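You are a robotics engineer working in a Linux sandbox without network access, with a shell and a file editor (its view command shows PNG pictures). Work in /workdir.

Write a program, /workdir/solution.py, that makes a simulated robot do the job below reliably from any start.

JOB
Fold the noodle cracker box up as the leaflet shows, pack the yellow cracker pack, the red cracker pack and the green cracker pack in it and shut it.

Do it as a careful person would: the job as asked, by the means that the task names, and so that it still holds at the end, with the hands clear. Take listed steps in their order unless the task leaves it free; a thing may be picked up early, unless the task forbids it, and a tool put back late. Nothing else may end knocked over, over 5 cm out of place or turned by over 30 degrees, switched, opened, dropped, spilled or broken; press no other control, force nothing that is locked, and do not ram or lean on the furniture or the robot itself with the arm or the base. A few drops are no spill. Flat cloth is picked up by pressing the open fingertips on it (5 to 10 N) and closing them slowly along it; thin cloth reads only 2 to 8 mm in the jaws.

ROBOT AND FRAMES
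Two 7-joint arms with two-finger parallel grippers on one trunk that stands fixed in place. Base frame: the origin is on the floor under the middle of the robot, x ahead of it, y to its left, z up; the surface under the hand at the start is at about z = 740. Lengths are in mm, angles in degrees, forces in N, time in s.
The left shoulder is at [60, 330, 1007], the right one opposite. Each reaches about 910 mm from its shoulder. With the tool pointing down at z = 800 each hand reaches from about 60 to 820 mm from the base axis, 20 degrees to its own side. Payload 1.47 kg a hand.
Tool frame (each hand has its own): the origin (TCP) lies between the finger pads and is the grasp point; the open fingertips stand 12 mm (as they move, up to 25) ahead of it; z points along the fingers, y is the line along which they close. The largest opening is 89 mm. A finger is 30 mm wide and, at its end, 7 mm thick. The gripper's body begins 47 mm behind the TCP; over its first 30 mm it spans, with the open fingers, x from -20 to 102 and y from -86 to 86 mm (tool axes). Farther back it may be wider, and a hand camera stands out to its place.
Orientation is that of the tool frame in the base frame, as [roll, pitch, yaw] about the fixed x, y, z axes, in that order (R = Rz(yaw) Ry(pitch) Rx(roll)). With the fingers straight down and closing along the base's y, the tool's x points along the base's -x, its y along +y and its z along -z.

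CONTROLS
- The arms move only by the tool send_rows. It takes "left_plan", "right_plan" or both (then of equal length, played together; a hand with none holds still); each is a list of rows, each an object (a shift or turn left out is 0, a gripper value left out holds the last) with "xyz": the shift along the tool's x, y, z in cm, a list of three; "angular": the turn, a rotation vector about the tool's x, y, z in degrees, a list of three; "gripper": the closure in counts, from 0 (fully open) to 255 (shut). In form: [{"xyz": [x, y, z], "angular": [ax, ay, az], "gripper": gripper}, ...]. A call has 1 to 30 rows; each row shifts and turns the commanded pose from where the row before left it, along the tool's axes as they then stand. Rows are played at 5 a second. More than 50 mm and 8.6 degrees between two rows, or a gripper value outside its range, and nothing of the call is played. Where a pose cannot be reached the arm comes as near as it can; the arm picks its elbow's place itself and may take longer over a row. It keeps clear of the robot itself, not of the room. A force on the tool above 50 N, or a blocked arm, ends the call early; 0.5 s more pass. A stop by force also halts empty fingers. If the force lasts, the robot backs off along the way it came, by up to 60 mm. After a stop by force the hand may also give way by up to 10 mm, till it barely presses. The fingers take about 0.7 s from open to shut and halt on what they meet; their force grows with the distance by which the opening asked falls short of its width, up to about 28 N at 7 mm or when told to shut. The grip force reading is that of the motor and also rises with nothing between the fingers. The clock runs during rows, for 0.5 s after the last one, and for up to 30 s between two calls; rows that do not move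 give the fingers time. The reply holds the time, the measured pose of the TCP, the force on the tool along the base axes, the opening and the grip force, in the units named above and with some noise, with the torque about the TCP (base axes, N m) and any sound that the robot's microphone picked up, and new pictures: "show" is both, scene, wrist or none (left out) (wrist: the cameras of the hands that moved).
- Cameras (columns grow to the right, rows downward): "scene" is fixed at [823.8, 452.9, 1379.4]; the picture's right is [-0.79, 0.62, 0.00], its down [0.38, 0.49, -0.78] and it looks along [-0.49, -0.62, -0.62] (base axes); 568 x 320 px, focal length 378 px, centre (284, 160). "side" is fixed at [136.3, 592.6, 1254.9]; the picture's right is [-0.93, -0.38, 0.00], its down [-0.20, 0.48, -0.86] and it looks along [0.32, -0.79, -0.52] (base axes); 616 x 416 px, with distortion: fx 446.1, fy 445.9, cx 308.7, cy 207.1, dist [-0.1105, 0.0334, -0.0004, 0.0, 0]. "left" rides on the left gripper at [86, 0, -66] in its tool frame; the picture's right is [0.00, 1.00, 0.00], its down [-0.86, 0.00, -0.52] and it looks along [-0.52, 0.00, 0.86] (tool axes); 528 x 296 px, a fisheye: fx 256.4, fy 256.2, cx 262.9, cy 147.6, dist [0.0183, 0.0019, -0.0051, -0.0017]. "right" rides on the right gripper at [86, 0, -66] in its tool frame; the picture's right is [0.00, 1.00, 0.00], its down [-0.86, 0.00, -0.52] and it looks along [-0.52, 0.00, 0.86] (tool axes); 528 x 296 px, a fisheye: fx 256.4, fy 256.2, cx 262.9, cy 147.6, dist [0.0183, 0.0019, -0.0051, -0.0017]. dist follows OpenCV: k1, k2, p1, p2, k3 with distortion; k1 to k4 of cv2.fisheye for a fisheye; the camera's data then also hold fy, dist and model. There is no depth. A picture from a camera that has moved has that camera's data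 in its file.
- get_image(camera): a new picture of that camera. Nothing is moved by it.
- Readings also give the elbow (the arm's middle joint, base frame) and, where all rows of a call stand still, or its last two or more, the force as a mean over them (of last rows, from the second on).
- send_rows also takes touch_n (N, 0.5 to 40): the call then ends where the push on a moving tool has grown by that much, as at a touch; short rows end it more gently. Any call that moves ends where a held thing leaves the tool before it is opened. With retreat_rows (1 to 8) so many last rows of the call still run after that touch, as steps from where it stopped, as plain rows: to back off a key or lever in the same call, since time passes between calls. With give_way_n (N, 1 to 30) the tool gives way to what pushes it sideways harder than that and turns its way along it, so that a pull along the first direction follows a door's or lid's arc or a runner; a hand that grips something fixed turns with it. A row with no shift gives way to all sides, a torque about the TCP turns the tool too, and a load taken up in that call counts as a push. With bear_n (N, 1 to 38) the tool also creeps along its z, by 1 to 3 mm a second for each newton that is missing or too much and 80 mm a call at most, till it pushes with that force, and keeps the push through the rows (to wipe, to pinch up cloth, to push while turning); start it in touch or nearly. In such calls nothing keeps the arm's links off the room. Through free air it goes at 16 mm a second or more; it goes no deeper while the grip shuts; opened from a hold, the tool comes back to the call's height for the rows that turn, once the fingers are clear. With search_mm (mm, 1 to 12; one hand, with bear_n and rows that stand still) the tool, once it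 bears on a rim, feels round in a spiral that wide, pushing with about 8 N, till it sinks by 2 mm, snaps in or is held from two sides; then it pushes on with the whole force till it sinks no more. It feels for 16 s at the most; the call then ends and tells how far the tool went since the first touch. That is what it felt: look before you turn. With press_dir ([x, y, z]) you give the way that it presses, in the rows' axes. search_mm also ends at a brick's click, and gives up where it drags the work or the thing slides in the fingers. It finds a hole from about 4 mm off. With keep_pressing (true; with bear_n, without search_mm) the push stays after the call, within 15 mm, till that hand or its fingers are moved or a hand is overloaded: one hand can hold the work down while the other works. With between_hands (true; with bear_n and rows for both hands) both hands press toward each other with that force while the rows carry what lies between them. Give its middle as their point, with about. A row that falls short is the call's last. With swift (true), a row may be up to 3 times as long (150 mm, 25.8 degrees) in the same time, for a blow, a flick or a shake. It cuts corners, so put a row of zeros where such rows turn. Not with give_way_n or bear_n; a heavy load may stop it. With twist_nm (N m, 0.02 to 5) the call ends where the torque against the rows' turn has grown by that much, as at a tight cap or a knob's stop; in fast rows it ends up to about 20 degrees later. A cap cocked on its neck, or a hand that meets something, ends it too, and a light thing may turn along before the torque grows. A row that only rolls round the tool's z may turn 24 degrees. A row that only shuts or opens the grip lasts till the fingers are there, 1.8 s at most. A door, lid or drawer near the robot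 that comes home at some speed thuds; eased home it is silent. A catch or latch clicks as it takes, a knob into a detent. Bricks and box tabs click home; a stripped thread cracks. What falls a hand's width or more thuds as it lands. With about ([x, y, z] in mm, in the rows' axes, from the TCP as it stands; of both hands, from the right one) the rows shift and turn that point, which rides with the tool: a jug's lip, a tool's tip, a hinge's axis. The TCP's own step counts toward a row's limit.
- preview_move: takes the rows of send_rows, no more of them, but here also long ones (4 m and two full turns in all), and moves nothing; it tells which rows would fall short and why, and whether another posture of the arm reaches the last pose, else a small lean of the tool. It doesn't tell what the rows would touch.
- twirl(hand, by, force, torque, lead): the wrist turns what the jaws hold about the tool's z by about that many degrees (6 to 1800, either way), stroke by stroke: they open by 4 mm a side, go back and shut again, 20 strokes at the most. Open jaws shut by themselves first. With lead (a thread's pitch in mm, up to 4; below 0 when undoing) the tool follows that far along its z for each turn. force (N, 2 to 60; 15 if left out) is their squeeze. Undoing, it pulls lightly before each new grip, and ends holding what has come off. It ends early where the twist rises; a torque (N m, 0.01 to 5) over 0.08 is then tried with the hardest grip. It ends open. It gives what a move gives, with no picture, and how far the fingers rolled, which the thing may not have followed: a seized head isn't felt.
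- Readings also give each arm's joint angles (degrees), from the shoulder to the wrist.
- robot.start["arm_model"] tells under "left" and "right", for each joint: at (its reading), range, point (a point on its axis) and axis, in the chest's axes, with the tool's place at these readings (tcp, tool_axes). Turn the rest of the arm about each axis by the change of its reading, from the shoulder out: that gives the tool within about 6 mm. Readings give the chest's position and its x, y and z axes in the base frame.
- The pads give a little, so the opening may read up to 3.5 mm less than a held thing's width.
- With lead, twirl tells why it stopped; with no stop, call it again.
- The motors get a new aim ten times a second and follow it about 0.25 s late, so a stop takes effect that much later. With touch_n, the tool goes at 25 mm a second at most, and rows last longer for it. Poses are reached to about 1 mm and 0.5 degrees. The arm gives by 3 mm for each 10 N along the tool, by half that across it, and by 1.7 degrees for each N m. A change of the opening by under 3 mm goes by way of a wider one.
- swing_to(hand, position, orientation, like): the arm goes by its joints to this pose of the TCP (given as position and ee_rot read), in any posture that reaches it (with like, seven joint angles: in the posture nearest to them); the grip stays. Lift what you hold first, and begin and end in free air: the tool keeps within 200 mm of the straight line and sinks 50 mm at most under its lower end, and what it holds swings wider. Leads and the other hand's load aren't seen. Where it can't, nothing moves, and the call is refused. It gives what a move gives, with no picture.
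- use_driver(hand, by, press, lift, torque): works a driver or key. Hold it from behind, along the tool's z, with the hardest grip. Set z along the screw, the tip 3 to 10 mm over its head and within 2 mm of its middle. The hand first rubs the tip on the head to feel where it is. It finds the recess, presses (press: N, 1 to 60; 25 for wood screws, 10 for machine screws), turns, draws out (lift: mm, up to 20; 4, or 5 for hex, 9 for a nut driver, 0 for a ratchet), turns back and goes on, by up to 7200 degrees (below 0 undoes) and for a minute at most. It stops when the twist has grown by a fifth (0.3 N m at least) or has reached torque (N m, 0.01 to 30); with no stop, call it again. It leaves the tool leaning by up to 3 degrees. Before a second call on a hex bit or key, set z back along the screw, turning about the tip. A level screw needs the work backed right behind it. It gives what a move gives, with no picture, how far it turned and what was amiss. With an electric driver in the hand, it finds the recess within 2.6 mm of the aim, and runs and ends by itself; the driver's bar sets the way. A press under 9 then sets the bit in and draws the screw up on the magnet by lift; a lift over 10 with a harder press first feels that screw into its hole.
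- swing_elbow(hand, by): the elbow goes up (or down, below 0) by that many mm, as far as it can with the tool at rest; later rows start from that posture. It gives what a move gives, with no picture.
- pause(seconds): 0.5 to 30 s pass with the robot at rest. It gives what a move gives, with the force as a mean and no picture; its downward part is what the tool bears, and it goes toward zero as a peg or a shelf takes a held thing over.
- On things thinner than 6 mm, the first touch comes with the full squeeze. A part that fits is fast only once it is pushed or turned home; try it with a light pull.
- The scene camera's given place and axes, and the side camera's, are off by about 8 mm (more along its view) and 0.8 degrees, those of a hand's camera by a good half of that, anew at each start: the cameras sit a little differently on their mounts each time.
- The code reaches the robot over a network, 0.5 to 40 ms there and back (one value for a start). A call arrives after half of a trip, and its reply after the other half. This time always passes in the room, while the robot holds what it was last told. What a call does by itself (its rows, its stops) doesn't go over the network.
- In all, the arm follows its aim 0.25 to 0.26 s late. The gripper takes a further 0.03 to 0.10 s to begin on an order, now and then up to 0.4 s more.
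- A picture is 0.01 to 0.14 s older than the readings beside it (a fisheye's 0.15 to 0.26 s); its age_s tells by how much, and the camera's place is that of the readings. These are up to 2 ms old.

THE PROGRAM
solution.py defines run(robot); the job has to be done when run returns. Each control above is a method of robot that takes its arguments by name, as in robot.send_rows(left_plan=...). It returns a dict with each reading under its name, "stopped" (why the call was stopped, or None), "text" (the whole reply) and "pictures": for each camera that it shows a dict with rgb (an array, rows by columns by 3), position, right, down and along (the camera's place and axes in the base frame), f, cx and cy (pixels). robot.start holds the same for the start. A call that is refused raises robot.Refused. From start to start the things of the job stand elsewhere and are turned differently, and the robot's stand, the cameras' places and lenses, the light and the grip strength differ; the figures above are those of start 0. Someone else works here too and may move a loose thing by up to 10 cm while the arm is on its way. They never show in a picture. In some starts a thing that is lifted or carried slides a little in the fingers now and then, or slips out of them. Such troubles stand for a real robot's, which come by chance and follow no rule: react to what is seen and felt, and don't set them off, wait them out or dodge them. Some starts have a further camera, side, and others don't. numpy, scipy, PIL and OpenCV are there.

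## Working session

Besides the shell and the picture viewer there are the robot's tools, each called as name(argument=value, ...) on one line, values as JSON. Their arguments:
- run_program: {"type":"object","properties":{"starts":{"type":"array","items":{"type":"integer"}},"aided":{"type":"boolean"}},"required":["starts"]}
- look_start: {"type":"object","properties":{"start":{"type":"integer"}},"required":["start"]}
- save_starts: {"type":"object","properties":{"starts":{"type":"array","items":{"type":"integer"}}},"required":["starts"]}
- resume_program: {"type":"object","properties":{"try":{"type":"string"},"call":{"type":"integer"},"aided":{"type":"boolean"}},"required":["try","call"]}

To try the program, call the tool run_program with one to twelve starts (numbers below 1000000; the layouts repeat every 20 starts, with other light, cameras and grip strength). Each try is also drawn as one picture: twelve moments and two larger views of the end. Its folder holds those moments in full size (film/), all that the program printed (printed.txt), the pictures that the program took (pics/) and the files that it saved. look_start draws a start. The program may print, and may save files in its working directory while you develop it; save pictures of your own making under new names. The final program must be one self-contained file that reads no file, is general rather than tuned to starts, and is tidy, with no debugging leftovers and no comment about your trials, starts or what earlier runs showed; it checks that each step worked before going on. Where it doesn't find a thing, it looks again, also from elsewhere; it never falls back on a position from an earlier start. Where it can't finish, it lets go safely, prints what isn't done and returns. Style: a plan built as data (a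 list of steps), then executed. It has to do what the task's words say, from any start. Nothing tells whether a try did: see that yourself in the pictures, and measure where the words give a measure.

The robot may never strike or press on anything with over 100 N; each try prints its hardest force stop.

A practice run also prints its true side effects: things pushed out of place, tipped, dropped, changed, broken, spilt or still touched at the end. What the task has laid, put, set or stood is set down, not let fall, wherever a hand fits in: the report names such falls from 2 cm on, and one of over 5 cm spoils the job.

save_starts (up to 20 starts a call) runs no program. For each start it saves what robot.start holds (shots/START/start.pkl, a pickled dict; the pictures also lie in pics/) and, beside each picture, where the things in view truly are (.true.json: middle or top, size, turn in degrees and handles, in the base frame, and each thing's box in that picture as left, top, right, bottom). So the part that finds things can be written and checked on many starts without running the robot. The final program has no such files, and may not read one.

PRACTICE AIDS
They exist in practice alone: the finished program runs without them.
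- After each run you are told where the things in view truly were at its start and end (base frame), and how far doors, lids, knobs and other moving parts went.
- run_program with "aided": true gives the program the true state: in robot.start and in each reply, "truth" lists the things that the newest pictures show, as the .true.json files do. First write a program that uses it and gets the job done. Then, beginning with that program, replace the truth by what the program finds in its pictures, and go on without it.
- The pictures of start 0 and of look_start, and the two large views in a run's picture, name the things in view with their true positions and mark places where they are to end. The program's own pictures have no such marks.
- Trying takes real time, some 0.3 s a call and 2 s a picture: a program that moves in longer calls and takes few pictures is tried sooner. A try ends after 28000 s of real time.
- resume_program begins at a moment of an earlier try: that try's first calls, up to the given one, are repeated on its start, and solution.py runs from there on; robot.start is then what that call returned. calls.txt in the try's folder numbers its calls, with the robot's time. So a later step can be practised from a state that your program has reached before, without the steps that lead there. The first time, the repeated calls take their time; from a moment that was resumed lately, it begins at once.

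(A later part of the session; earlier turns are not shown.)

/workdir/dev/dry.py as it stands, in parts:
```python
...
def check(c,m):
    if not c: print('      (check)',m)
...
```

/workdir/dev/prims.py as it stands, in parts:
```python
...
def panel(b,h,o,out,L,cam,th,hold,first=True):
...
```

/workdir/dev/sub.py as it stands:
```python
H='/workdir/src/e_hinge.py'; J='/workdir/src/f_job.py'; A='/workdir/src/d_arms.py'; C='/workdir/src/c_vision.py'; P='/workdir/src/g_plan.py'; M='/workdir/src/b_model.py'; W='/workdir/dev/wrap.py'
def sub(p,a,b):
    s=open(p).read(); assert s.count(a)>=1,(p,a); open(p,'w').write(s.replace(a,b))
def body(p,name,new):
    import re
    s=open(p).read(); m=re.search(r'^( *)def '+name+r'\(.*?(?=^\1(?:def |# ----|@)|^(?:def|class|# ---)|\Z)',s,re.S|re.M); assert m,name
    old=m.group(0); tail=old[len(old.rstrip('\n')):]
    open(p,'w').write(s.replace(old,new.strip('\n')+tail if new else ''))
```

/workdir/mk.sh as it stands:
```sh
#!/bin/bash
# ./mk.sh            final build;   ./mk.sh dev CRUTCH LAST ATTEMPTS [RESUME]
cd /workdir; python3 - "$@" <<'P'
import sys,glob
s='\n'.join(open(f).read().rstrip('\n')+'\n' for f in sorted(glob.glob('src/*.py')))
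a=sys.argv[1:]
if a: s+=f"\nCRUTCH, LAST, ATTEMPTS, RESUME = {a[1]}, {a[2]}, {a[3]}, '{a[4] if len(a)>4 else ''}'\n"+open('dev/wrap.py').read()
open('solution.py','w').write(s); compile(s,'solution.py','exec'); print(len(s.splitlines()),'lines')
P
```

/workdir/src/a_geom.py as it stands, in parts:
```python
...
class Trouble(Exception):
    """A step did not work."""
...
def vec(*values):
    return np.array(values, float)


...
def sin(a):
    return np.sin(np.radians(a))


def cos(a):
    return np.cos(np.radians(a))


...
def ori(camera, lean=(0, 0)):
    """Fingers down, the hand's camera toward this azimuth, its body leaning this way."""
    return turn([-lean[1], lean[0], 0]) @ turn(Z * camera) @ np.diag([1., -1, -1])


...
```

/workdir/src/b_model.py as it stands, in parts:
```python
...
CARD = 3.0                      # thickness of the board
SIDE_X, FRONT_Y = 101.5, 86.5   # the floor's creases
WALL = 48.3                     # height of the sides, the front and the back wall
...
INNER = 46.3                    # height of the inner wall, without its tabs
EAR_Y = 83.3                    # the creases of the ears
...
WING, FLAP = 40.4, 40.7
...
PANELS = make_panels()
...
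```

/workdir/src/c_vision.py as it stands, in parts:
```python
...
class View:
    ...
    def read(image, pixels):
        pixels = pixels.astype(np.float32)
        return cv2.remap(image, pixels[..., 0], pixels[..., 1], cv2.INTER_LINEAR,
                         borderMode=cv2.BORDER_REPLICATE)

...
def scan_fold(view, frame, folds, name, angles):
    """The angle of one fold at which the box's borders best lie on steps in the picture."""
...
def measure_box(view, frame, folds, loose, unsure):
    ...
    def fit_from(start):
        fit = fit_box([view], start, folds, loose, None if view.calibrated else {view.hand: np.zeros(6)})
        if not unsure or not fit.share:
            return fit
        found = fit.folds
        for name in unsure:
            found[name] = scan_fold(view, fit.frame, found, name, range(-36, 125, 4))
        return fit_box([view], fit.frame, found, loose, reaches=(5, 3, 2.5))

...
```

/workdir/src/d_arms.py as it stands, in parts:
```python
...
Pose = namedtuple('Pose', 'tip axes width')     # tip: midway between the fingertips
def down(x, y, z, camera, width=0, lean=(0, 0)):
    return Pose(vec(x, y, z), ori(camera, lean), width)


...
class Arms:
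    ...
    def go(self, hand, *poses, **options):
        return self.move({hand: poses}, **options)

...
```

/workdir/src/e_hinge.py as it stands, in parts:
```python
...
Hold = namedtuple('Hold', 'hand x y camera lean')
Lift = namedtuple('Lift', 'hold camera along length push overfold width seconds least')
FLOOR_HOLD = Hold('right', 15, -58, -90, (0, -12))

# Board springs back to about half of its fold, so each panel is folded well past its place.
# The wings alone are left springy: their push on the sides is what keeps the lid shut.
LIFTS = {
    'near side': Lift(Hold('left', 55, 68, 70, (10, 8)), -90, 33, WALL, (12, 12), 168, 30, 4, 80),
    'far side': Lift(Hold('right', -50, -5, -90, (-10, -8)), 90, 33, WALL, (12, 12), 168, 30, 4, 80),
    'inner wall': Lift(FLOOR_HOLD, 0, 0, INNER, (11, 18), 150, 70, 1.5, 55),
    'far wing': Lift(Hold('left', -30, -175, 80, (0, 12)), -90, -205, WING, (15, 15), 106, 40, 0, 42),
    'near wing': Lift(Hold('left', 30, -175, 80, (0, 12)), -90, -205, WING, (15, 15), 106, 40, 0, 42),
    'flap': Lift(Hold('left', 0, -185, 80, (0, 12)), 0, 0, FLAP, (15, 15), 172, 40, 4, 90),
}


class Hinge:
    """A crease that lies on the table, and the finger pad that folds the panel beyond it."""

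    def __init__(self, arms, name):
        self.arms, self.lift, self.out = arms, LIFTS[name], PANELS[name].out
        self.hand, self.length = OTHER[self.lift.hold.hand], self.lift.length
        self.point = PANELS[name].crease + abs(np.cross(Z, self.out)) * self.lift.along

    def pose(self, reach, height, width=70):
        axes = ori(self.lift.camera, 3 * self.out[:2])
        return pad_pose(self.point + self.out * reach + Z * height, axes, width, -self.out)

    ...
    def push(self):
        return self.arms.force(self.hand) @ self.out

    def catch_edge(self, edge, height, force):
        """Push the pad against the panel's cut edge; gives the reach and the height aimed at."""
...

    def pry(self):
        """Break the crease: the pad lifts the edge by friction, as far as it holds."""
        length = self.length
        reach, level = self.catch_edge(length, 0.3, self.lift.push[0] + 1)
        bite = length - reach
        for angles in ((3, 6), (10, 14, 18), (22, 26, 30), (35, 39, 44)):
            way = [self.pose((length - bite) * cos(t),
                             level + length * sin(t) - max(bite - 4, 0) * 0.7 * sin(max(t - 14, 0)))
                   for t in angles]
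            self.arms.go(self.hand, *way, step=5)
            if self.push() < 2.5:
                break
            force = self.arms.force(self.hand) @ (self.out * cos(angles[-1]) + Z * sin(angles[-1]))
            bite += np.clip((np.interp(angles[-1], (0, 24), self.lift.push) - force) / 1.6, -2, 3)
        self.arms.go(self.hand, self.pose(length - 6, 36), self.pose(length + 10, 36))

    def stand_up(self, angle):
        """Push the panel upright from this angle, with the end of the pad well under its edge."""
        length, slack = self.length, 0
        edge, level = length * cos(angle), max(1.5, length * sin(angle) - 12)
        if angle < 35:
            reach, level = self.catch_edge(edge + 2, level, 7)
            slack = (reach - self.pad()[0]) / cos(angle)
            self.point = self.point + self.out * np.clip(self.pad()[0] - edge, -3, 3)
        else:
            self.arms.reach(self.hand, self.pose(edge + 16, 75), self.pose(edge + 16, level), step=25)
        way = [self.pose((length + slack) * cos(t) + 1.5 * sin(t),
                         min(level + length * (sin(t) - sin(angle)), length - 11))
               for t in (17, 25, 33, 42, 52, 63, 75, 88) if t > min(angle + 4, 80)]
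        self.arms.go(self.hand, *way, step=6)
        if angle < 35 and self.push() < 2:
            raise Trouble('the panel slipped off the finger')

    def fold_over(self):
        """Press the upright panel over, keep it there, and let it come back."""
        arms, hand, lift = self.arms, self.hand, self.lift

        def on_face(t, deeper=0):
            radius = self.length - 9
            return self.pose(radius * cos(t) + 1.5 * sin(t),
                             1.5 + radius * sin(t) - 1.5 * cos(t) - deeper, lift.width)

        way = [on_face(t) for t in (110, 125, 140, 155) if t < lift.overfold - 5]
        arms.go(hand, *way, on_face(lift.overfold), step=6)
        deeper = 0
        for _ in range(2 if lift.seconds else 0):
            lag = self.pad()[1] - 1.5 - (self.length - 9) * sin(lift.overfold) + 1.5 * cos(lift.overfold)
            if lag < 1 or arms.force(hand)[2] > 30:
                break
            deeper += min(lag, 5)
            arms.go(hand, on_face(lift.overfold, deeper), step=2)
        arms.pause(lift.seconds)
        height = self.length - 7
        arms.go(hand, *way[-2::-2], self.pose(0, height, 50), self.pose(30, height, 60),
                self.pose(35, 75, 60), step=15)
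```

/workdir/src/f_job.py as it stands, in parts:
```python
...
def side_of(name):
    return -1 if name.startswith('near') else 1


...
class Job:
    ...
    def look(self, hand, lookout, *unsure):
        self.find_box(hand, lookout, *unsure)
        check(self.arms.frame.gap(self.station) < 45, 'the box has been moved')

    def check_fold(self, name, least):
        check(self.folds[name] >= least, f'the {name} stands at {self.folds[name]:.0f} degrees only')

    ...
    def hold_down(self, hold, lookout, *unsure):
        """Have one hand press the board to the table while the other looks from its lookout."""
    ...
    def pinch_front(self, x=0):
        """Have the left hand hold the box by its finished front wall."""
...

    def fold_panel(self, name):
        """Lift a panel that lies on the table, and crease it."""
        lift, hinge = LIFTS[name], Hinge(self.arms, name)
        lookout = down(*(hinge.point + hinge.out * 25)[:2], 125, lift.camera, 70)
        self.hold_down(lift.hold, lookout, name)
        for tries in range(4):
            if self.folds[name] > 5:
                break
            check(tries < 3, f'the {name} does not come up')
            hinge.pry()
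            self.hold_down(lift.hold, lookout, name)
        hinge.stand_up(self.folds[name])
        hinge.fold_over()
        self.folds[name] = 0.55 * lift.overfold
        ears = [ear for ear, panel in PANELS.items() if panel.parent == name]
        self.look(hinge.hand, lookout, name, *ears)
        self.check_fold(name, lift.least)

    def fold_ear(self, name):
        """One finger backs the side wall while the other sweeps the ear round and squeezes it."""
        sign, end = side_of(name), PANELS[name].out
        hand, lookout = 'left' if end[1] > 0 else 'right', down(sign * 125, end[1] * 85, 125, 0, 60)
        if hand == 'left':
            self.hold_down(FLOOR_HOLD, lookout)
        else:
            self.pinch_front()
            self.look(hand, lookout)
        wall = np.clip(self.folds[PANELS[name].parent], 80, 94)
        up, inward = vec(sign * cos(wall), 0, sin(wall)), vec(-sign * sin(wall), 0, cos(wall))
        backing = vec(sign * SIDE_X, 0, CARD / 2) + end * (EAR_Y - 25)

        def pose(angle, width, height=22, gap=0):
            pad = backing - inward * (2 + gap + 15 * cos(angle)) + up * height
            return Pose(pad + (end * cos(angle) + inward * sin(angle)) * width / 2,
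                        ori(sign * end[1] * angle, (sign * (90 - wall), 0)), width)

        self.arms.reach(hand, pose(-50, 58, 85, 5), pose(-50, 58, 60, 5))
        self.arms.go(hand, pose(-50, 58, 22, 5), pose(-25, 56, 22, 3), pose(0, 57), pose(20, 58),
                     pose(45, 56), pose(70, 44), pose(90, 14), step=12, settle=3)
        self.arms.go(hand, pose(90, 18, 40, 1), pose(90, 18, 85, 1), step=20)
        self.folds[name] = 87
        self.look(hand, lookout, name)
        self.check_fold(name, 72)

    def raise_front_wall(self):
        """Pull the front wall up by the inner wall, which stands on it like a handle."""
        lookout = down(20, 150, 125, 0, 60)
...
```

```bash
cd /workdir; cat runs/027*/log.txt | cut -c1-200 | head -70
```

```text
  0  222s start    L[ -1.5 135.9  77. ] F[-0.8 -0.2  0.6] w70 R[ 15.2 -58.3   5.2] F[-0.2 -5.1 24.8] w0 box[0. 0. 1.]-0/0 RS=82 LS=83 RFE=78 LFE=78 FW=1 WT=4 IW=74 RBE=-35 LBE=-17
  3  228s push     L[70.6 39.8 35.8] F[ 1.8 -0.3 -0.1] w61 box[0. 0. 1.]-0/0 RS=82 LS=92 RFE=78 LFE=78 WT=4 IW=74 RBE=-35 LBE=-17
  4  229s off      L[86.7 40.  91.1] F[-0.3 -0.5 -0.9] w61 box[0. 0. 1.]-0/0 RS=82 LS=88 RFE=78 LFE=78 WT=4 IW=74 RBE=-35 LBE=-17
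  7  234s push     L[-71.1  39.1  35.9] F[-2.9  0.9  1.3] w61 box[0. 0. 1.]-0/0 RS=92 LS=88 RFE=78 LFE=78 WT=4 IW=74 RBE=-35 LBE=-17
  8  236s off      L[-86.2  39.7  91.3] F[0.4 0.1 0. ] w61 box[0. 0. 1.]-0/0 RS=92 LS=88 RFE=78 LFE=78 WT=4 IW=74 RBE=-35 LBE=-17
 10  238s sides    L[  0.8 149.  100.3] F[-0.7  0.2  0.1] w61 R[ 15.3 -57.9   5.2] F[-1.4 -4.6 24.3] w0 box[0. 0. 1.]-0/0 RS=92 LS=88 RFE=78 LFE=78 WT=4 IW=74 RBE=-35 LBE=-17
 13  243s pinch    L[  0.2 142.   20.2] F[0.1 0.2 0.5] w3 box[0. 0. 1.]-0/0 RS=92 LS=88 RFE=78 LFE=78 WT=5 IW=85 RBE=-35 LBE=-17
 14  246s pull     L[  0.4 111.6  65.7] F[-2.1  4.1 -0.6] w3 box[0. 0. 2.]-0/1 RS=84 LS=83 RFE=83 LFE=83 FW=54 WT=4 IW=52 RBE=-35 LBE=-17 BW=1
 15  248s let go   L[  0.7 131.3  47.6] F[-0.  0.  0.] w70 box[0.1 1.  1. ]-0/0 RS=84 LS=83 RFE=78 LFE=78 FW=24 WT=3 IW=66 RBE=-35 LBE=-17
 16  250s behind   L[  1.  110.7  19.2] F[ 0.5 -0.1 -0.6] w70 box[0.1 1.  1. ]-0/0 RS=84 LS=83 RFE=78 LFE=78 FW=24 WT=3 IW=66 RBE=-35 LBE=-17
 17  253s up       L[ 1.2 56.  39.1] F[0.4 3.2 2. ] w70 box[0.1 1.  1. ]-0/0 RS=82 LS=81 RFE=89 LFE=89 FW=86 WT=3 IW=66 RBE=-35 LBE=-17
 19  254s lean     L[ 0.3 63.5 59.7] F[-0.4  3.8 -0.8] w72 box[0.1 1.  2. ]-0/0 RS=82 LS=81 RFE=88 LFE=88 FW=83 WT=3 IW=66 RBE=-35 LBE=-17
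 20  256s roll165  L[ 0.2 81.7 52.3] F[-1.5  9.6 -0.4] w49 box[0. 0. 3.]-0/1 RS=83 LS=81 RFE=85 LFE=84 FW=67 WT=-4 IW=98 RBE=-35 LBE=-17 BW=1
 21  257s roll180  L[ 0.1 79.8 46.7] F[-2.7  8.9  0.1] w47 box[0. 0. 2.]-0/1 RS=83 LS=81 RFE=86 LFE=85 FW=69 WT=-3 IW=107 RBE=-35 LBE=-17 BW=1
 22  259s roll200  L[ 0.  75.8 42.1] F[0.7 5.5 1.8] w46 box[0. 0. 1.]-0/0 RS=84 LS=84 RFE=87 LFE=89 FW=75 WT=-2 IW=112 RBE=-35 LBE=-17
 23  260s roll220  L[ 0.3 72.7 39. ] F[-0.7  3.   6.3] w45 box[0. 0. 1.]-0/0 RS=85 LS=85 RFE=88 LFE=88 FW=80 WT=1 IW=113 RBE=-35 LBE=-17
 24  261s roll235  L[ 0.2 71.6 32.8] F[-0.7 -1.9  5.7] w43 box[0. 0. 1.]-0/0 RS=86 LS=86 RFE=89 LFE=89 FW=84 WT=4 IW=118 RBE=-35 LBE=-17
 25  263s roll248  L[ 0.4 71.9 27.7] F[ 2.1 -6.8  1.9] w40 box[0. 0. 1.]-0/0 RS=88 LS=88 RFE=89 LFE=89 FW=86 WT=3 IW=124 RBE=-35 LBE=-17
 26  263s roll258  L[ 0.3 72.8 26. ] F[  2.1 -10.2   2.3] w38 box[-0.9  1.1  1. ]-0/0 RS=88 LS=88 RFE=89 LFE=89 FW=86 WT=3 IW=127 RBE=-35 LBE=-17
 27  265s roll265  L[-0.1 75.4 20.7] F[  2.9 -11.9   0.4] w35 box[-0.6  3.1  1. ]-0/0 RS=89 LS=89 RFE=89 LFE=89 FW=88 WT=3 IW=134 RBE=-35 LBE=-17
 28  266s roll270  L[-0.6 78.1 17.3] F[  2.4 -12.3  -0.6] w31 box[-1.4  5.2  1. ]-0/0 RS=90 LS=90 RFE=90 LFE=90 FW=89 WT=4 IW=138 RBE=-35 LBE=-17
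 30  268s squeeze  L[-0.9 82.5 14.8] F[ 1.2 -6.4  0. ] w21 box[-1.4  5.2  2. ]-0/0 RS=90 LS=90 RFE=90 LFE=90 FW=91 WT=22 IW=136 RBE=-35 LBE=-17
 32  270s down     L[ 0.2 84.4 14.2] F[-4.5  5.7  5.9] w16 box[-0.4  5.1  1. ]-0/0 RS=90 LS=90 RFE=90 LFE=90 FW=91 WT=35 IW=131 RBE=-35 LBE=-17
```

```bash
cd /workdir; cat runs/025*/log.txt | cut -c1-170 | head -32; cat runs/024*/log.txt | cut -c1-170 | head -24; cat dev/e11.py | head -40
```

```text
  4  196s low      L[  0.4 158.4   2.4] F[-0.4 -0.6 -0.1] w70 box[0. 0. 1.]-0/0 RS=82 LS=83 RFE=78 LFE=78 RBE=-35 LBE=-17
  5  197s push     L[ -0.3 151.6   2.6] F[-0.   2.2  0.6] w71 box[0. 0. 1.]-0/0 RS=82 LS=83 RFE=78 LFE=78 RBE=-35 LBE=-17
  6  198s push     L[  0.1 150.7   2.2] F[-0.9  9.2  3.5] w72 box[0. 0. 1.]-0/0 RS=82 LS=83 RFE=78 LFE=78 RBE=-35 LBE=-17
  7  199s push     L[  0.5 150.2   2. ] F[-1.3 10.9  2. ] w72 box[-0.1 -1.   1. ]-0/0 RS=82 LS=83 RFE=78 LFE=78 RBE=-35 LBE=-17
  8  200s arc      L[  0.4 148.7  13.5] F[0.9 9.7 0.8] w72 box[-0.1 -1.   1. ]-0/0 RS=82 LS=83 RFE=78 LFE=78 FW=3 WT=4 IW=4 RBE=-35 LBE=-17
  9  201s arc      L[  0.4 146.4  18.6] F[-0.6 10.8  1.4] w73 box[ 0.7 -2.1  1. ]-0/0 RS=82 LS=83 RFE=78 LFE=78 FW=3 WT=7 IW=7 RBE=-35 LBE=-17
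 10  202s arc      L[  1.  142.2  23.3] F[-1.1 14.9  3. ] w74 box[ 0.6 -3.1  1. ]-0/0 RS=82 LS=83 RFE=78 LFE=78 FW=1 WT=12 IW=11 RBE=-35 LBE=-17
 11  203s arc      L[  1.  138.4  28.8] F[-0.8 15.8  5.9] w74 box[ 0.6 -3.1  1. ]-0/0 RS=82 LS=83 RFE=78 LFE=78 WT=15 IW=18 RBE=-35 LBE=-17
 12  204s arc      L[  1.  133.3  34.7] F[-1.8 14.6  7.6] w74 box[ 0.5 -4.1  1. ]-0/0 RS=82 LS=83 RFE=78 LFE=78 WT=15 IW=28 RBE=-35 LBE=-17
 17  209s low      L[ -0.4 157.9   2.6] F[ 0.4 -0.2  0. ] w70 box[0.1 1.  1. ]-0/0 RS=82 LS=83 RFE=78 LFE=78 WT=1 IW=8 RBE=-35 LBE=-17
 18  210s push     L[ -0.8 151.4   2.4] F[0.1 2.8 1.1] w71 box[0.1 1.  1. ]-0/0 RS=82 LS=83 RFE=78 LFE=78 WT=1 IW=8 RBE=-35 LBE=-17
 19  211s push     L[ -1.  150.6   2.2] F[-0.7  8.4  1.6] w72 box[0.1 1.  1. ]-0/0 RS=82 LS=83 RFE=78 LFE=78 WT=1 IW=8 RBE=-35 LBE=-17
 20  212s push     L[ -1.  150.2   2.1] F[-3.3 11.5  1.9] w73 box[0.1 1.  1. ]-0/0 RS=82 LS=83 RFE=78 LFE=78 WT=1 IW=8 RBE=-35 LBE=-17
 21  214s second   L[ -0.8 137.2  35. ] F[-1.7  8.2  2.7] w72 box[1.1 0.9 1. ]-0/0 RS=82 LS=83 RFE=78 LFE=78 FW=5 WT=15 IW=26 RBE=-35 LBE=-17
 22  216s up       L[  0.2 108.6  37.5] F[0.5 4.4 2.8] w72 box[1.1 0.9 1. ]-0/0 RS=82 LS=83 RFE=78 LFE=78 FW=4 WT=14 IW=68 RBE=-35 LBE=-17
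 23  217s over     L[-0.1 88.3 35.7] F[-0.5  4.1  0.9] w72 box[1.1 0.9 1. ]-0/0 RS=82 LS=83 RFE=78 LFE=78 FW=7 WT=14 IW=105 RBE=-35 LBE=-17
 24  220s over     L[ 0.  80.6 20.2] F[-0.4  3.1  2.8] w71 box[1.1 0.9 1. ]-0/0 RS=82 LS=83 RFE=78 LFE=78 WT=12 IW=138 RBE=-35 LBE=-17
 25  222s off      L[ -0.6 136.7  77. ] F[-0.7  0.5  0.2] w70 box[1.1 0.9 1. ]-0/0 RS=82 LS=83 RFE=78 LFE=78 FW=1 WT=4 IW=74 RBE=-35 LBE=-17
 29  226s pinch    L[ -0.7 141.6  19.6] F[ 0.  -1.1  0.4] w3 box[0. 0. 1.]-0/0 RS=82 LS=83 RFE=78 LFE=78 FW=1 WT=5 IW=84 RBE=-35 LBE=-17
 30  229s pull     L[ -0.5 111.2  64.3] F[-1.2  3.8 -1.5] w3 box[0. 0. 2.]-0/1 RS=83 LS=82 RFE=83 LFE=82 FW=55 WT=4 IW=51 RBE=-35 LBE=-17 BW=1
 31  231s let go   L[  0.  131.4  46.8] F[ 0.1  0.1 -0. ] w70 box[0. 0. 1.]-0/0 RS=83 LS=82 RFE=78 LFE=78 FW=24 WT=3 IW=65 RBE=-35 LBE=-17
 32  233s behind   L[ -0.6 111.8  19.2] F[1.  0.2 0.2] w70 box[0. 0. 1.]-0/0 RS=83 LS=82 RFE=78 LFE=78 FW=24 WT=3 IW=65 RBE=-35 LBE=-17
 33  235s up       L[ 0.5 57.7 38.6] F[0.2 3.9 0.4] w70 box[0. 0. 1.]-0/0 RS=82 LS=80 RFE=88 LFE=88 FW=84 WT=3 IW=65 RBE=-35 LBE=-17
 35  238s lean     L[-0.3 66.  60.4] F[-0.2  3.3 -1.2] w73 box[0. 0. 1.]-0/0 RS=82 LS=80 RFE=88 LFE=88 FW=81 WT=3 IW=65 RBE=-35 LBE=-17
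 36  239s roll160  L[-0.3 68.3 50.1] F[-1.   3.4  0.8] w57 box[0. 0. 1.]-0/0 RS=82 LS=80 RFE=88 LFE=88 FW=84 WT=4 IW=75 RBE=-35 LBE=-17
 37  240s roll180  L[ 0.  66.1 41.6] F[ 1.   3.3 -0.2] w54 box[0. 0. 1.]-0/0 RS=82 LS=80 RFE=89 LFE=88 FW=85 WT=4 IW=86 RBE=-35 LBE=-17
    (held-thing stop, going on)
 39  242s roll200  L[ 0.1 64.8 34.6] F[-1.4  5.2  2.8] w51 box[0. 0. 1.]-0/0 RS=82 LS=80 RFE=89 LFE=89 FW=87 WT=3 IW=74 RBE=-35 LBE=-17
 40  243s roll220  L[ 0.  67.  30.4] F[-1.1  7.6  9.7] w47 box[0. 0. 1.]-0/0 RS=82 LS=80 RFE=89 LFE=89 FW=86 WT=1 IW=87 RBE=-35 LBE=-17
 41  244s roll235  L[ 0.1 67.2 29.3] F[-1.3  3.6 13.6] w47 box[0. 0. 1.]-0/0 RS=82 LS=80 RFE=89 LFE=89 FW=87 IW=89 RBE=-35 LBE=-17
 42  245s roll248  L[ 0.1 71.  29.2] F[-1.8  3.5 14.2] w47 box[0. 0. 1.]-0/0 RS=82 LS=80 RFE=88 LFE=88 FW=83 WT=2 IW=92 RBE=-35 LBE=-17
 43  246s roll258  L[ 0.1 74.3 28.4] F[-1.5  4.5 14.7] w47 box[0. 0. 1.]-0/0 RS=82 LS=80 RFE=87 LFE=87 FW=79 WT=4 IW=93 RBE=-35 LBE=-17
  4  196s low      L[ -0.  157.9   2.6] F[-0.2 -0.5  0.7] w70 box[0. 0. 1.]-0/0 RS=82 LS=83 RFE=78 LFE=78 RBE=-35 LBE=-17
  5  197s push     L[ -0.6 151.5   2.4] F[-0.9  2.9  2.1] w71 box[0. 0. 1.]-0/0 RS=82 LS=83 RFE=78 LFE=78 RBE=-35 LBE=-17
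  6  198s push     L[ -0.4 150.6   2.2] F[-1.5  9.   2.7] w72 box[0. 0. 1.]-0/0 RS=82 LS=83 RFE=78 LFE=78 RBE=-35 LBE=-17
  7  199s push     L[ -0.4 150.3   2. ] F[-1.1  9.4  2.2] w72 box[0. 0. 1.]-0/0 RS=82 LS=83 RFE=78 LFE=78 RBE=-35 LBE=-17
  8  200s push     L[ -0.1 150.1   1.8] F[-1.6 11.1  3.1] w73 box[-0.1 -1.   1. ]-0/0 RS=82 LS=83 RFE=78 LFE=78 RBE=-35 LBE=-17
  9  201s arc      L[ -0.3 148.7  12.7] F[-1.1 10.7  0.9] w72 box[-0.1 -1.   1. ]-0/0 RS=82 LS=83 RFE=78 LFE=78 FW=3 WT=4 IW=3 RBE=-35 LBE=-17
 10  202s arc      L[ -0.1 146.1  15.7] F[-1.4 14.6  2.3] w73 box[ 0.7 -2.1  1. ]-0/0 RS=82 LS=83 RFE=78 LFE=78 FW=3 WT=7 IW=6 RBE=-35 LBE=-17
 11  203s arc      L[  0.3 148.2  17.7] F[-1.  15.1  3.4] w63 box[ 0.6 -3.1  1. ]-0/0 RS=82 LS=83 RFE=78 LFE=78 FW=2 WT=11 IW=11 RBE=-35 LBE=-17
 12  204s arc      L[  0.6 143.4  21.9] F[-2.4 15.1  6.7] w64 box[ 0.5 -4.1  1. ]-0/0 RS=82 LS=83 RFE=78 LFE=78 WT=15 IW=20 RBE=-35 LBE=-17
 13  205s arc      L[  0.7 138.9  24.3] F[-4.5 16.4 10.8] w64 box[ 0.5 -4.1  1. ]-0/0 RS=82 LS=83 RFE=78 LFE=78 WT=15 IW=30 RBE=-35 LBE=-17
 14  206s arc      L[  0.4 133.2  26.2] F[-2.6 11.6 12.2] w64 box[ 0.5 -4.1  1. ]-0/0 RS=82 LS=83 RFE=78 LFE=78 WT=13 IW=45 RBE=-35 LBE=-17
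 15  208s up       L[ -0.7 106.3  37. ] F[0.3 0.4 0.4] w70 box[ 0.5 -4.1  1. ]-0/0 RS=82 LS=83 RFE=78 LFE=78 WT=2 IW=18 RBE=-35 LBE=-17
 16  209s over     L[-0.2 85.9 34.9] F[ 0.5 -0.8 -0.9] w70 box[ 1.5 -4.2  1. ]-0/0 RS=82 LS=83 RFE=78 LFE=78 WT=2 IW=18 RBE=-35 LBE=-17
 17  212s over     L[ 0.3 79.2 18.8] F[ 0.1  0.1 -0.2] w70 box[ 1.6 -3.2  1. ]-0/0 RS=82 LS=83 RFE=78 LFE=78 WT=2 IW=18 RBE=-35 LBE=-17
 18  213s off      L[ -0.5 136.6  76.7] F[-0.3 -0.7  0.8] w70 box[ 1.6 -3.2  1. ]-0/0 RS=82 LS=83 RFE=78 LFE=78 WT=2 IW=18 RBE=-35 LBE=-17
 22  218s pinch    L[  0.4 141.6  19.4] F[0.1 0.  0.1] w0 box[0. 0. 1.]-0/0 RS=82 LS=83 RFE=78 LFE=78 WT=2 IW=18 RBE=-35 LBE=-17
 23  220s pull     L[  0.3 108.5  67. ] F[-0.2 -0.7  0. ] w0 box[0. 0. 1.]-0/0 RS=82 LS=83 RFE=78 LFE=78 WT=2 IW=18 RBE=-35 LBE=-17
 24  223s let go   L[  0.7 131.4  47.6] F[ 0.3 -0.2 -0.4] w70 box[0. 0. 1.]-0/0 RS=82 LS=83 RFE=78 LFE=78 WT=2 IW=18 RBE=-35 LBE=-17
 25  224s behind   L[  0.8 111.2  19.6] F[-0.4 -0.2  0.4] w70 box[0. 0. 1.]-0/0 RS=82 LS=83 RFE=78 LFE=78 WT=2 IW=18 RBE=-35 LBE=-17
 26  227s up       L[ 0.2 55.2 37.8] F[0.  0.4 0. ] w70 box[0. 0. 1.]-0/0 RS=82 LS=83 RFE=78 LFE=78 WT=2 IW=18 RBE=-35 LBE=-17
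 28  229s lean     L[ 0.4 64.3 60.5] F[0.3 1.  0.1] w72 box[0. 0. 1.]-0/0 RS=82 LS=83 RFE=78 LFE=78 WT=2 IW=18 RBE=-35 LBE=-17
 29  230s roll160  L[ 0.4 66.9 49.5] F[-0.3 -0.9 -0.2] w56 box[0. 0. 1.]-0/0 RS=82 LS=83 RFE=78 LFE=78 WT=2 IW=18 RBE=-35 LBE=-17
 30  231s roll180  L[ 0.4 63.9 42.5] F[-0.1  0.6  0.3] w54 box[0. 0. 1.]-0/0 RS=82 LS=83 RFE=78 LFE=78 WT=2 IW=18 RBE=-35 LBE=-17
 31  232s roll200  L[ 1.2 65.6 33.7] F[0.  0.1 0.2] w51 box[0. 0. 1.]-0/0 RS=82 LS=83 RFE=78 LFE=78 WT=2 IW=18 RBE=-35 LBE=-17
def main(b):
    b.true_frame(); h='left'
    P=lift_inner(b,h)
    b.go('up',left=[P(12,36),P(0,35)],step=8)
    b.go('over',left=[P(1+37*cos(t),3+37*sin(t)) for t in (110,125)],step=8)
    b.go('over',left=[P(1+35*cos(140),3+35*sin(140)),P(1+32*cos(152),2+32*sin(152))],step=8,settle=8)
    b.go('off',left=[P(-5,38),P(25,40),P(30,75)],step=20)
    b.pic('left'); b.true_frame()
    raise_front(b,'left'); b.pic('left')
    b.go('lean',left=[AB(91,36,42,72)],step=8); 
    for phi,s,l in ((160,38,38),(180,40,25),(200,42,12),(220,42,3),(235,41,0),(248,39,0),(258,37,0),(265,35,0),(270,34,0)):
        b.go(f'roll{phi}',left=[rollway(phi,s,l)],step=4,astep=5)
        if b.F[h][2]>25: b.pic(h); raise RuntimeError('jam')
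    b.pic(h)
    b.go('squeeze',left=[AB(83,17,0,0)],settle=3); b.pic(h)
```

```bash
cd /workdir; cat > /tmp/ed.py <<'E'
exec(open('/workdir/dev/sub.py').read())
sub(H,"ori(self.lift.camera, 3 * self.out[:2])","ori(self.lift.camera, 4.5 * self.out[:2])")
s=open(H).read()
a=s.index("# Board springs"); b=s.index("class Hinge")
s=s[:a]+'''# Board springs back to about half of its fold, so each panel is folded well past its place.
# The wings alone are left springy: their push on the sides is what keeps the lid shut.
# The pushes on the edge are those at the start and the top of the first lift, and in the second;
# a hard push makes the inner wall fold at its own crease, not at that of the wall top.
LIFTS = {
    'near side': Lift(Hold('left', 55, 68, 70, (10, 8)), -90, 33, WALL, (12, 12, 7), 157, 30, 5, 80),
    'far side': Lift(Hold('right', -50, -5, -90, (-10, -8)), 90, 33, WALL, (12, 12, 7), 157, 30, 5, 80),
    'inner wall': Lift(FLOOR_HOLD, 0, 0, INNER, (13, 21, 13), 150, 70, 1.5, 55),
    'far wing': Lift(Hold('left', -30, -175, 80, (0, 12)), -90, -205, WING, (15, 15, 7), 106, 40, 0, 42),
    'near wing': Lift(Hold('left', 30, -175, 80, (0, 12)), -90, -205, WING, (15, 15, 7), 106, 40, 0, 42),
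    'flap': Lift(Hold('left', 0, -185, 80, (0, 12)), 0, 0, FLAP, (15, 15, 7), 172, 40, 4, 90),
}


'''+s[b:]
open(H,'w').write(s)
body(H,'pry','''
    def pry(self):
        """Break the crease: the pad lifts the edge by friction; gives the angle it falls back to."""
        length, reached = self.length, 0
        reach, level = self.catch_edge(length, 0.3, self.lift.push[0] + 1)
        bite, force = length - reach, self.push()
        for angles in ((3, 6), (10, 14, 18), (22, 26, 30), (35, 39, 44)):
            wanted = np.interp(angles[-1], (4, 24), self.lift.push[:2])
            more, way = np.clip((wanted - force) / 1.3, -2, 5), []
            for t in angles:
                bite += more / len(angles)
                sunk = max(bite - 4, 0) * 0.7 * sin(max(t - 14, 0))
                way.append(self.pose((length - bite) * cos(t), level + length * sin(t) - sunk))
            self.arms.go(self.hand, *way, step=5)
            if self.push() < 2.5:
                break
            reached = angles[-1]
            force = self.arms.force(self.hand) @ (self.out * cos(reached) + Z * sin(reached))
        self.arms.go(self.hand, self.pose(length - 6, 36), self.pose(length + 10, 36))
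        return max(0, reached / 2 - 7)
''')
body(H,'stand_up','''
    def stand_up(self, angle):
        """Push the panel upright from this angle, with the end of the pad well under its edge."""
        length, bite = self.length, 0
        edge, level = length * cos(angle), max(1.5, length * sin(angle) - 12)
        if angle < 35:
            reach, level = self.catch_edge(edge + 2, level, self.lift.push[2])
            bite = (self.pad()[0] - reach) / cos(angle)
            self.point = self.point + self.out * np.clip(self.pad()[0] - edge, -8, 8)
        else:
            self.arms.reach(self.hand, self.pose(edge + 16, 75), self.pose(edge + 16, level), step=25)
        way = [self.pose((length - bite) * cos(t) + 1.5 * sin(t),
                         min(level + (length - 0.5 * bite) * (sin(t) - sin(angle)), length - 11))
               for t in (17, 25, 33, 42, 52, 63, 75, 88) if t > min(angle + 4, 80)]
        self.arms.go(self.hand, *way, step=6)
        if angle < 35 and self.push() < 2:
            raise Trouble('the panel slipped off the finger')
''')
sub(H,'''        way = [on_face(t) for t in (110, 125, 140, 155) if t < lift.overfold - 5]
        arms.go(hand, *way, on_face(lift.overfold), step=6)
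''','''        way = [on_face(t) for t in (110, 125, 140) if t < lift.overfold - 5]
        if way:
            arms.go(hand, *way, step=6)
        arms.go(hand, on_face(lift.overfold), step=3 if way else 6)
''')
sub(H,"arms.go(hand, *way[-2::-2], self.pose","arms.go(hand, *way[::-2], self.pose")
sub(H,"arms.force(hand)[2] > 30","arms.force(hand)[2] > 22")
body(J,'fold_panel','''
    def fold_panel(self, name):
        """Lift a panel that lies on the table, and crease it."""
        lift, hinge = LIFTS[name], Hinge(self.arms, name)
        lookout = down(*(hinge.point + hinge.out * 25)[:2], 125, lift.camera, 70)
        self.hold_down(lift.hold, lookout, *self.loose & {name})
        angle = self.folds[name] if self.folds[name] > 20 else 0
        for tries in range(4):
            if angle > 6:
                break
            check(tries < 3, f'the {name} does not come up')
            self.folds[name] = angle = hinge.pry()
            self.hold_down(lift.hold, lookout)
        self.loose.add(name)
        hinge.stand_up(angle)
        hinge.fold_over()
        self.folds[name] = 0.56 * lift.overfold
        ears = [ear for ear, panel in PANELS.items() if panel.parent == name]
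        self.folds.update(dict.fromkeys(ears, -28))
        self.loose.update(ears)
        self.look(hinge.hand, lookout, name)
        self.check_fold(name, lift.least)
''')
body(J,'fold_ear','''
    def fold_ear(self, name):
        """One finger backs the side wall while the other sweeps the ear round and squeezes it."""
        sign, end = side_of(name), PANELS[name].out
        hand, lookout = 'left' if end[1] > 0 else 'right', down(sign * 85 - 21, end[1] * 140, 125, 0, 60)
        if hand == 'left':
            self.hold_down(FLOOR_HOLD, lookout)
        else:
            self.pinch_front()
            self.look(hand, lookout)
        wall = np.clip(self.folds[PANELS[name].parent], 80, 92)
        up, inward = vec(sign * cos(wall), 0, sin(wall)), vec(-sign * sin(wall), 0, cos(wall))
        backing = vec(sign * SIDE_X, 0, CARD / 2) + end * (EAR_Y - 25)

        def pose(angle, width, height, gap=0, tilt=4):
            pad = backing - inward * (2 + gap + 15 * cos(angle)) + up * height
            across = end * cos(angle) + (inward * cos(tilt) + up * sin(tilt)) * sin(angle)
            return Pose(pad + across * width / 2,
                        ori(sign * end[1] * angle, (sign * (90 - wall + tilt), 0)), width)

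        self.arms.reach(hand, pose(-50, 58, 85, 5), pose(-50, 58, 60, 5))
        self.arms.go(hand, pose(-50, 58, 12, 5), pose(-25, 56, 10, 3), pose(0, 57, 8), pose(20, 58, 8),
                     pose(45, 56, 8), pose(70, 44, 14), pose(90, 14, 20, -1, 0), step=12, settle=3)
        self.arms.go(hand, pose(90, 18, 40, 1, 0), pose(90, 18, 85, 1, 0), step=20)
        self.folds[name] = 87
        self.look(hand, lookout, name)
        self.check_fold(name, 72)
''')
sub(C,"            found[name] = scan_fold(view, fit.frame, found, name, range(-36, 125, 4))","            angles = range(-60 if 'ear' in name else 0, 125, 4)\n            found[name] = scan_fold(view, fit.frame, found, name, angles)")
E
python3 /tmp/ed.py && ./mk.sh && python3 dev/dry.py 1 2>&1 | tail -30; ./mk.sh dev 1 99 2
```

```text
1490 lines
   IK fold up the near side right [ 259. -197.  790.] err 0.0 [ 34. -27.   0. 178.  -5.  25. 124.]
Traceback (most recent call last):
  File "/workdir/dev/dry.py", line 60, in <module>
    R.goal=goal[:28]; t=R.t; act(job,*a)
                             ~~~^^^^^^^^
  File "<string>", line 1119, in fold_panel
  File "<string>", line 970, in hold_down
  File "<string>", line 909, in look
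  File "<string>", line 900, in find_box
  File "/workdir/dev/dry.py", line 50, in measure_box
    if 'pry' in J: J.remove('pry'); folds[unsure[0]]=17
                                          ~~~~~~^^^
IndexError: tuple index out of range
1609 lines
```

```bash
cd /workdir; sed -i "s/if 'pry' in J: J.remove('pry'); folds\[unsure\[0\]\]=17/if 'pry' in J: J.remove('pry')/" dev/dry.py; ./mk.sh; python3 dev/dry.py 1 2>&1 | tail -30 | cut -c1-160; ./mk.sh dev 1 99 2
```

```text
1490 lines
   IK fold up the near side right [ 259. -197.  790.] err 0.0 [ 34. -27.   0. 178.  -5.  25. 124.]
Traceback (most recent call last):
  File "/workdir/dev/dry.py", line 60, in <module>
    R.goal=goal[:28]; t=R.t; act(job,*a)
                             ~~~^^^^^^^^
  File "<string>", line 1115, in fold_panel
TypeError: '>' not supported between instances of 'NoneType' and 'int'
1609 lines
```

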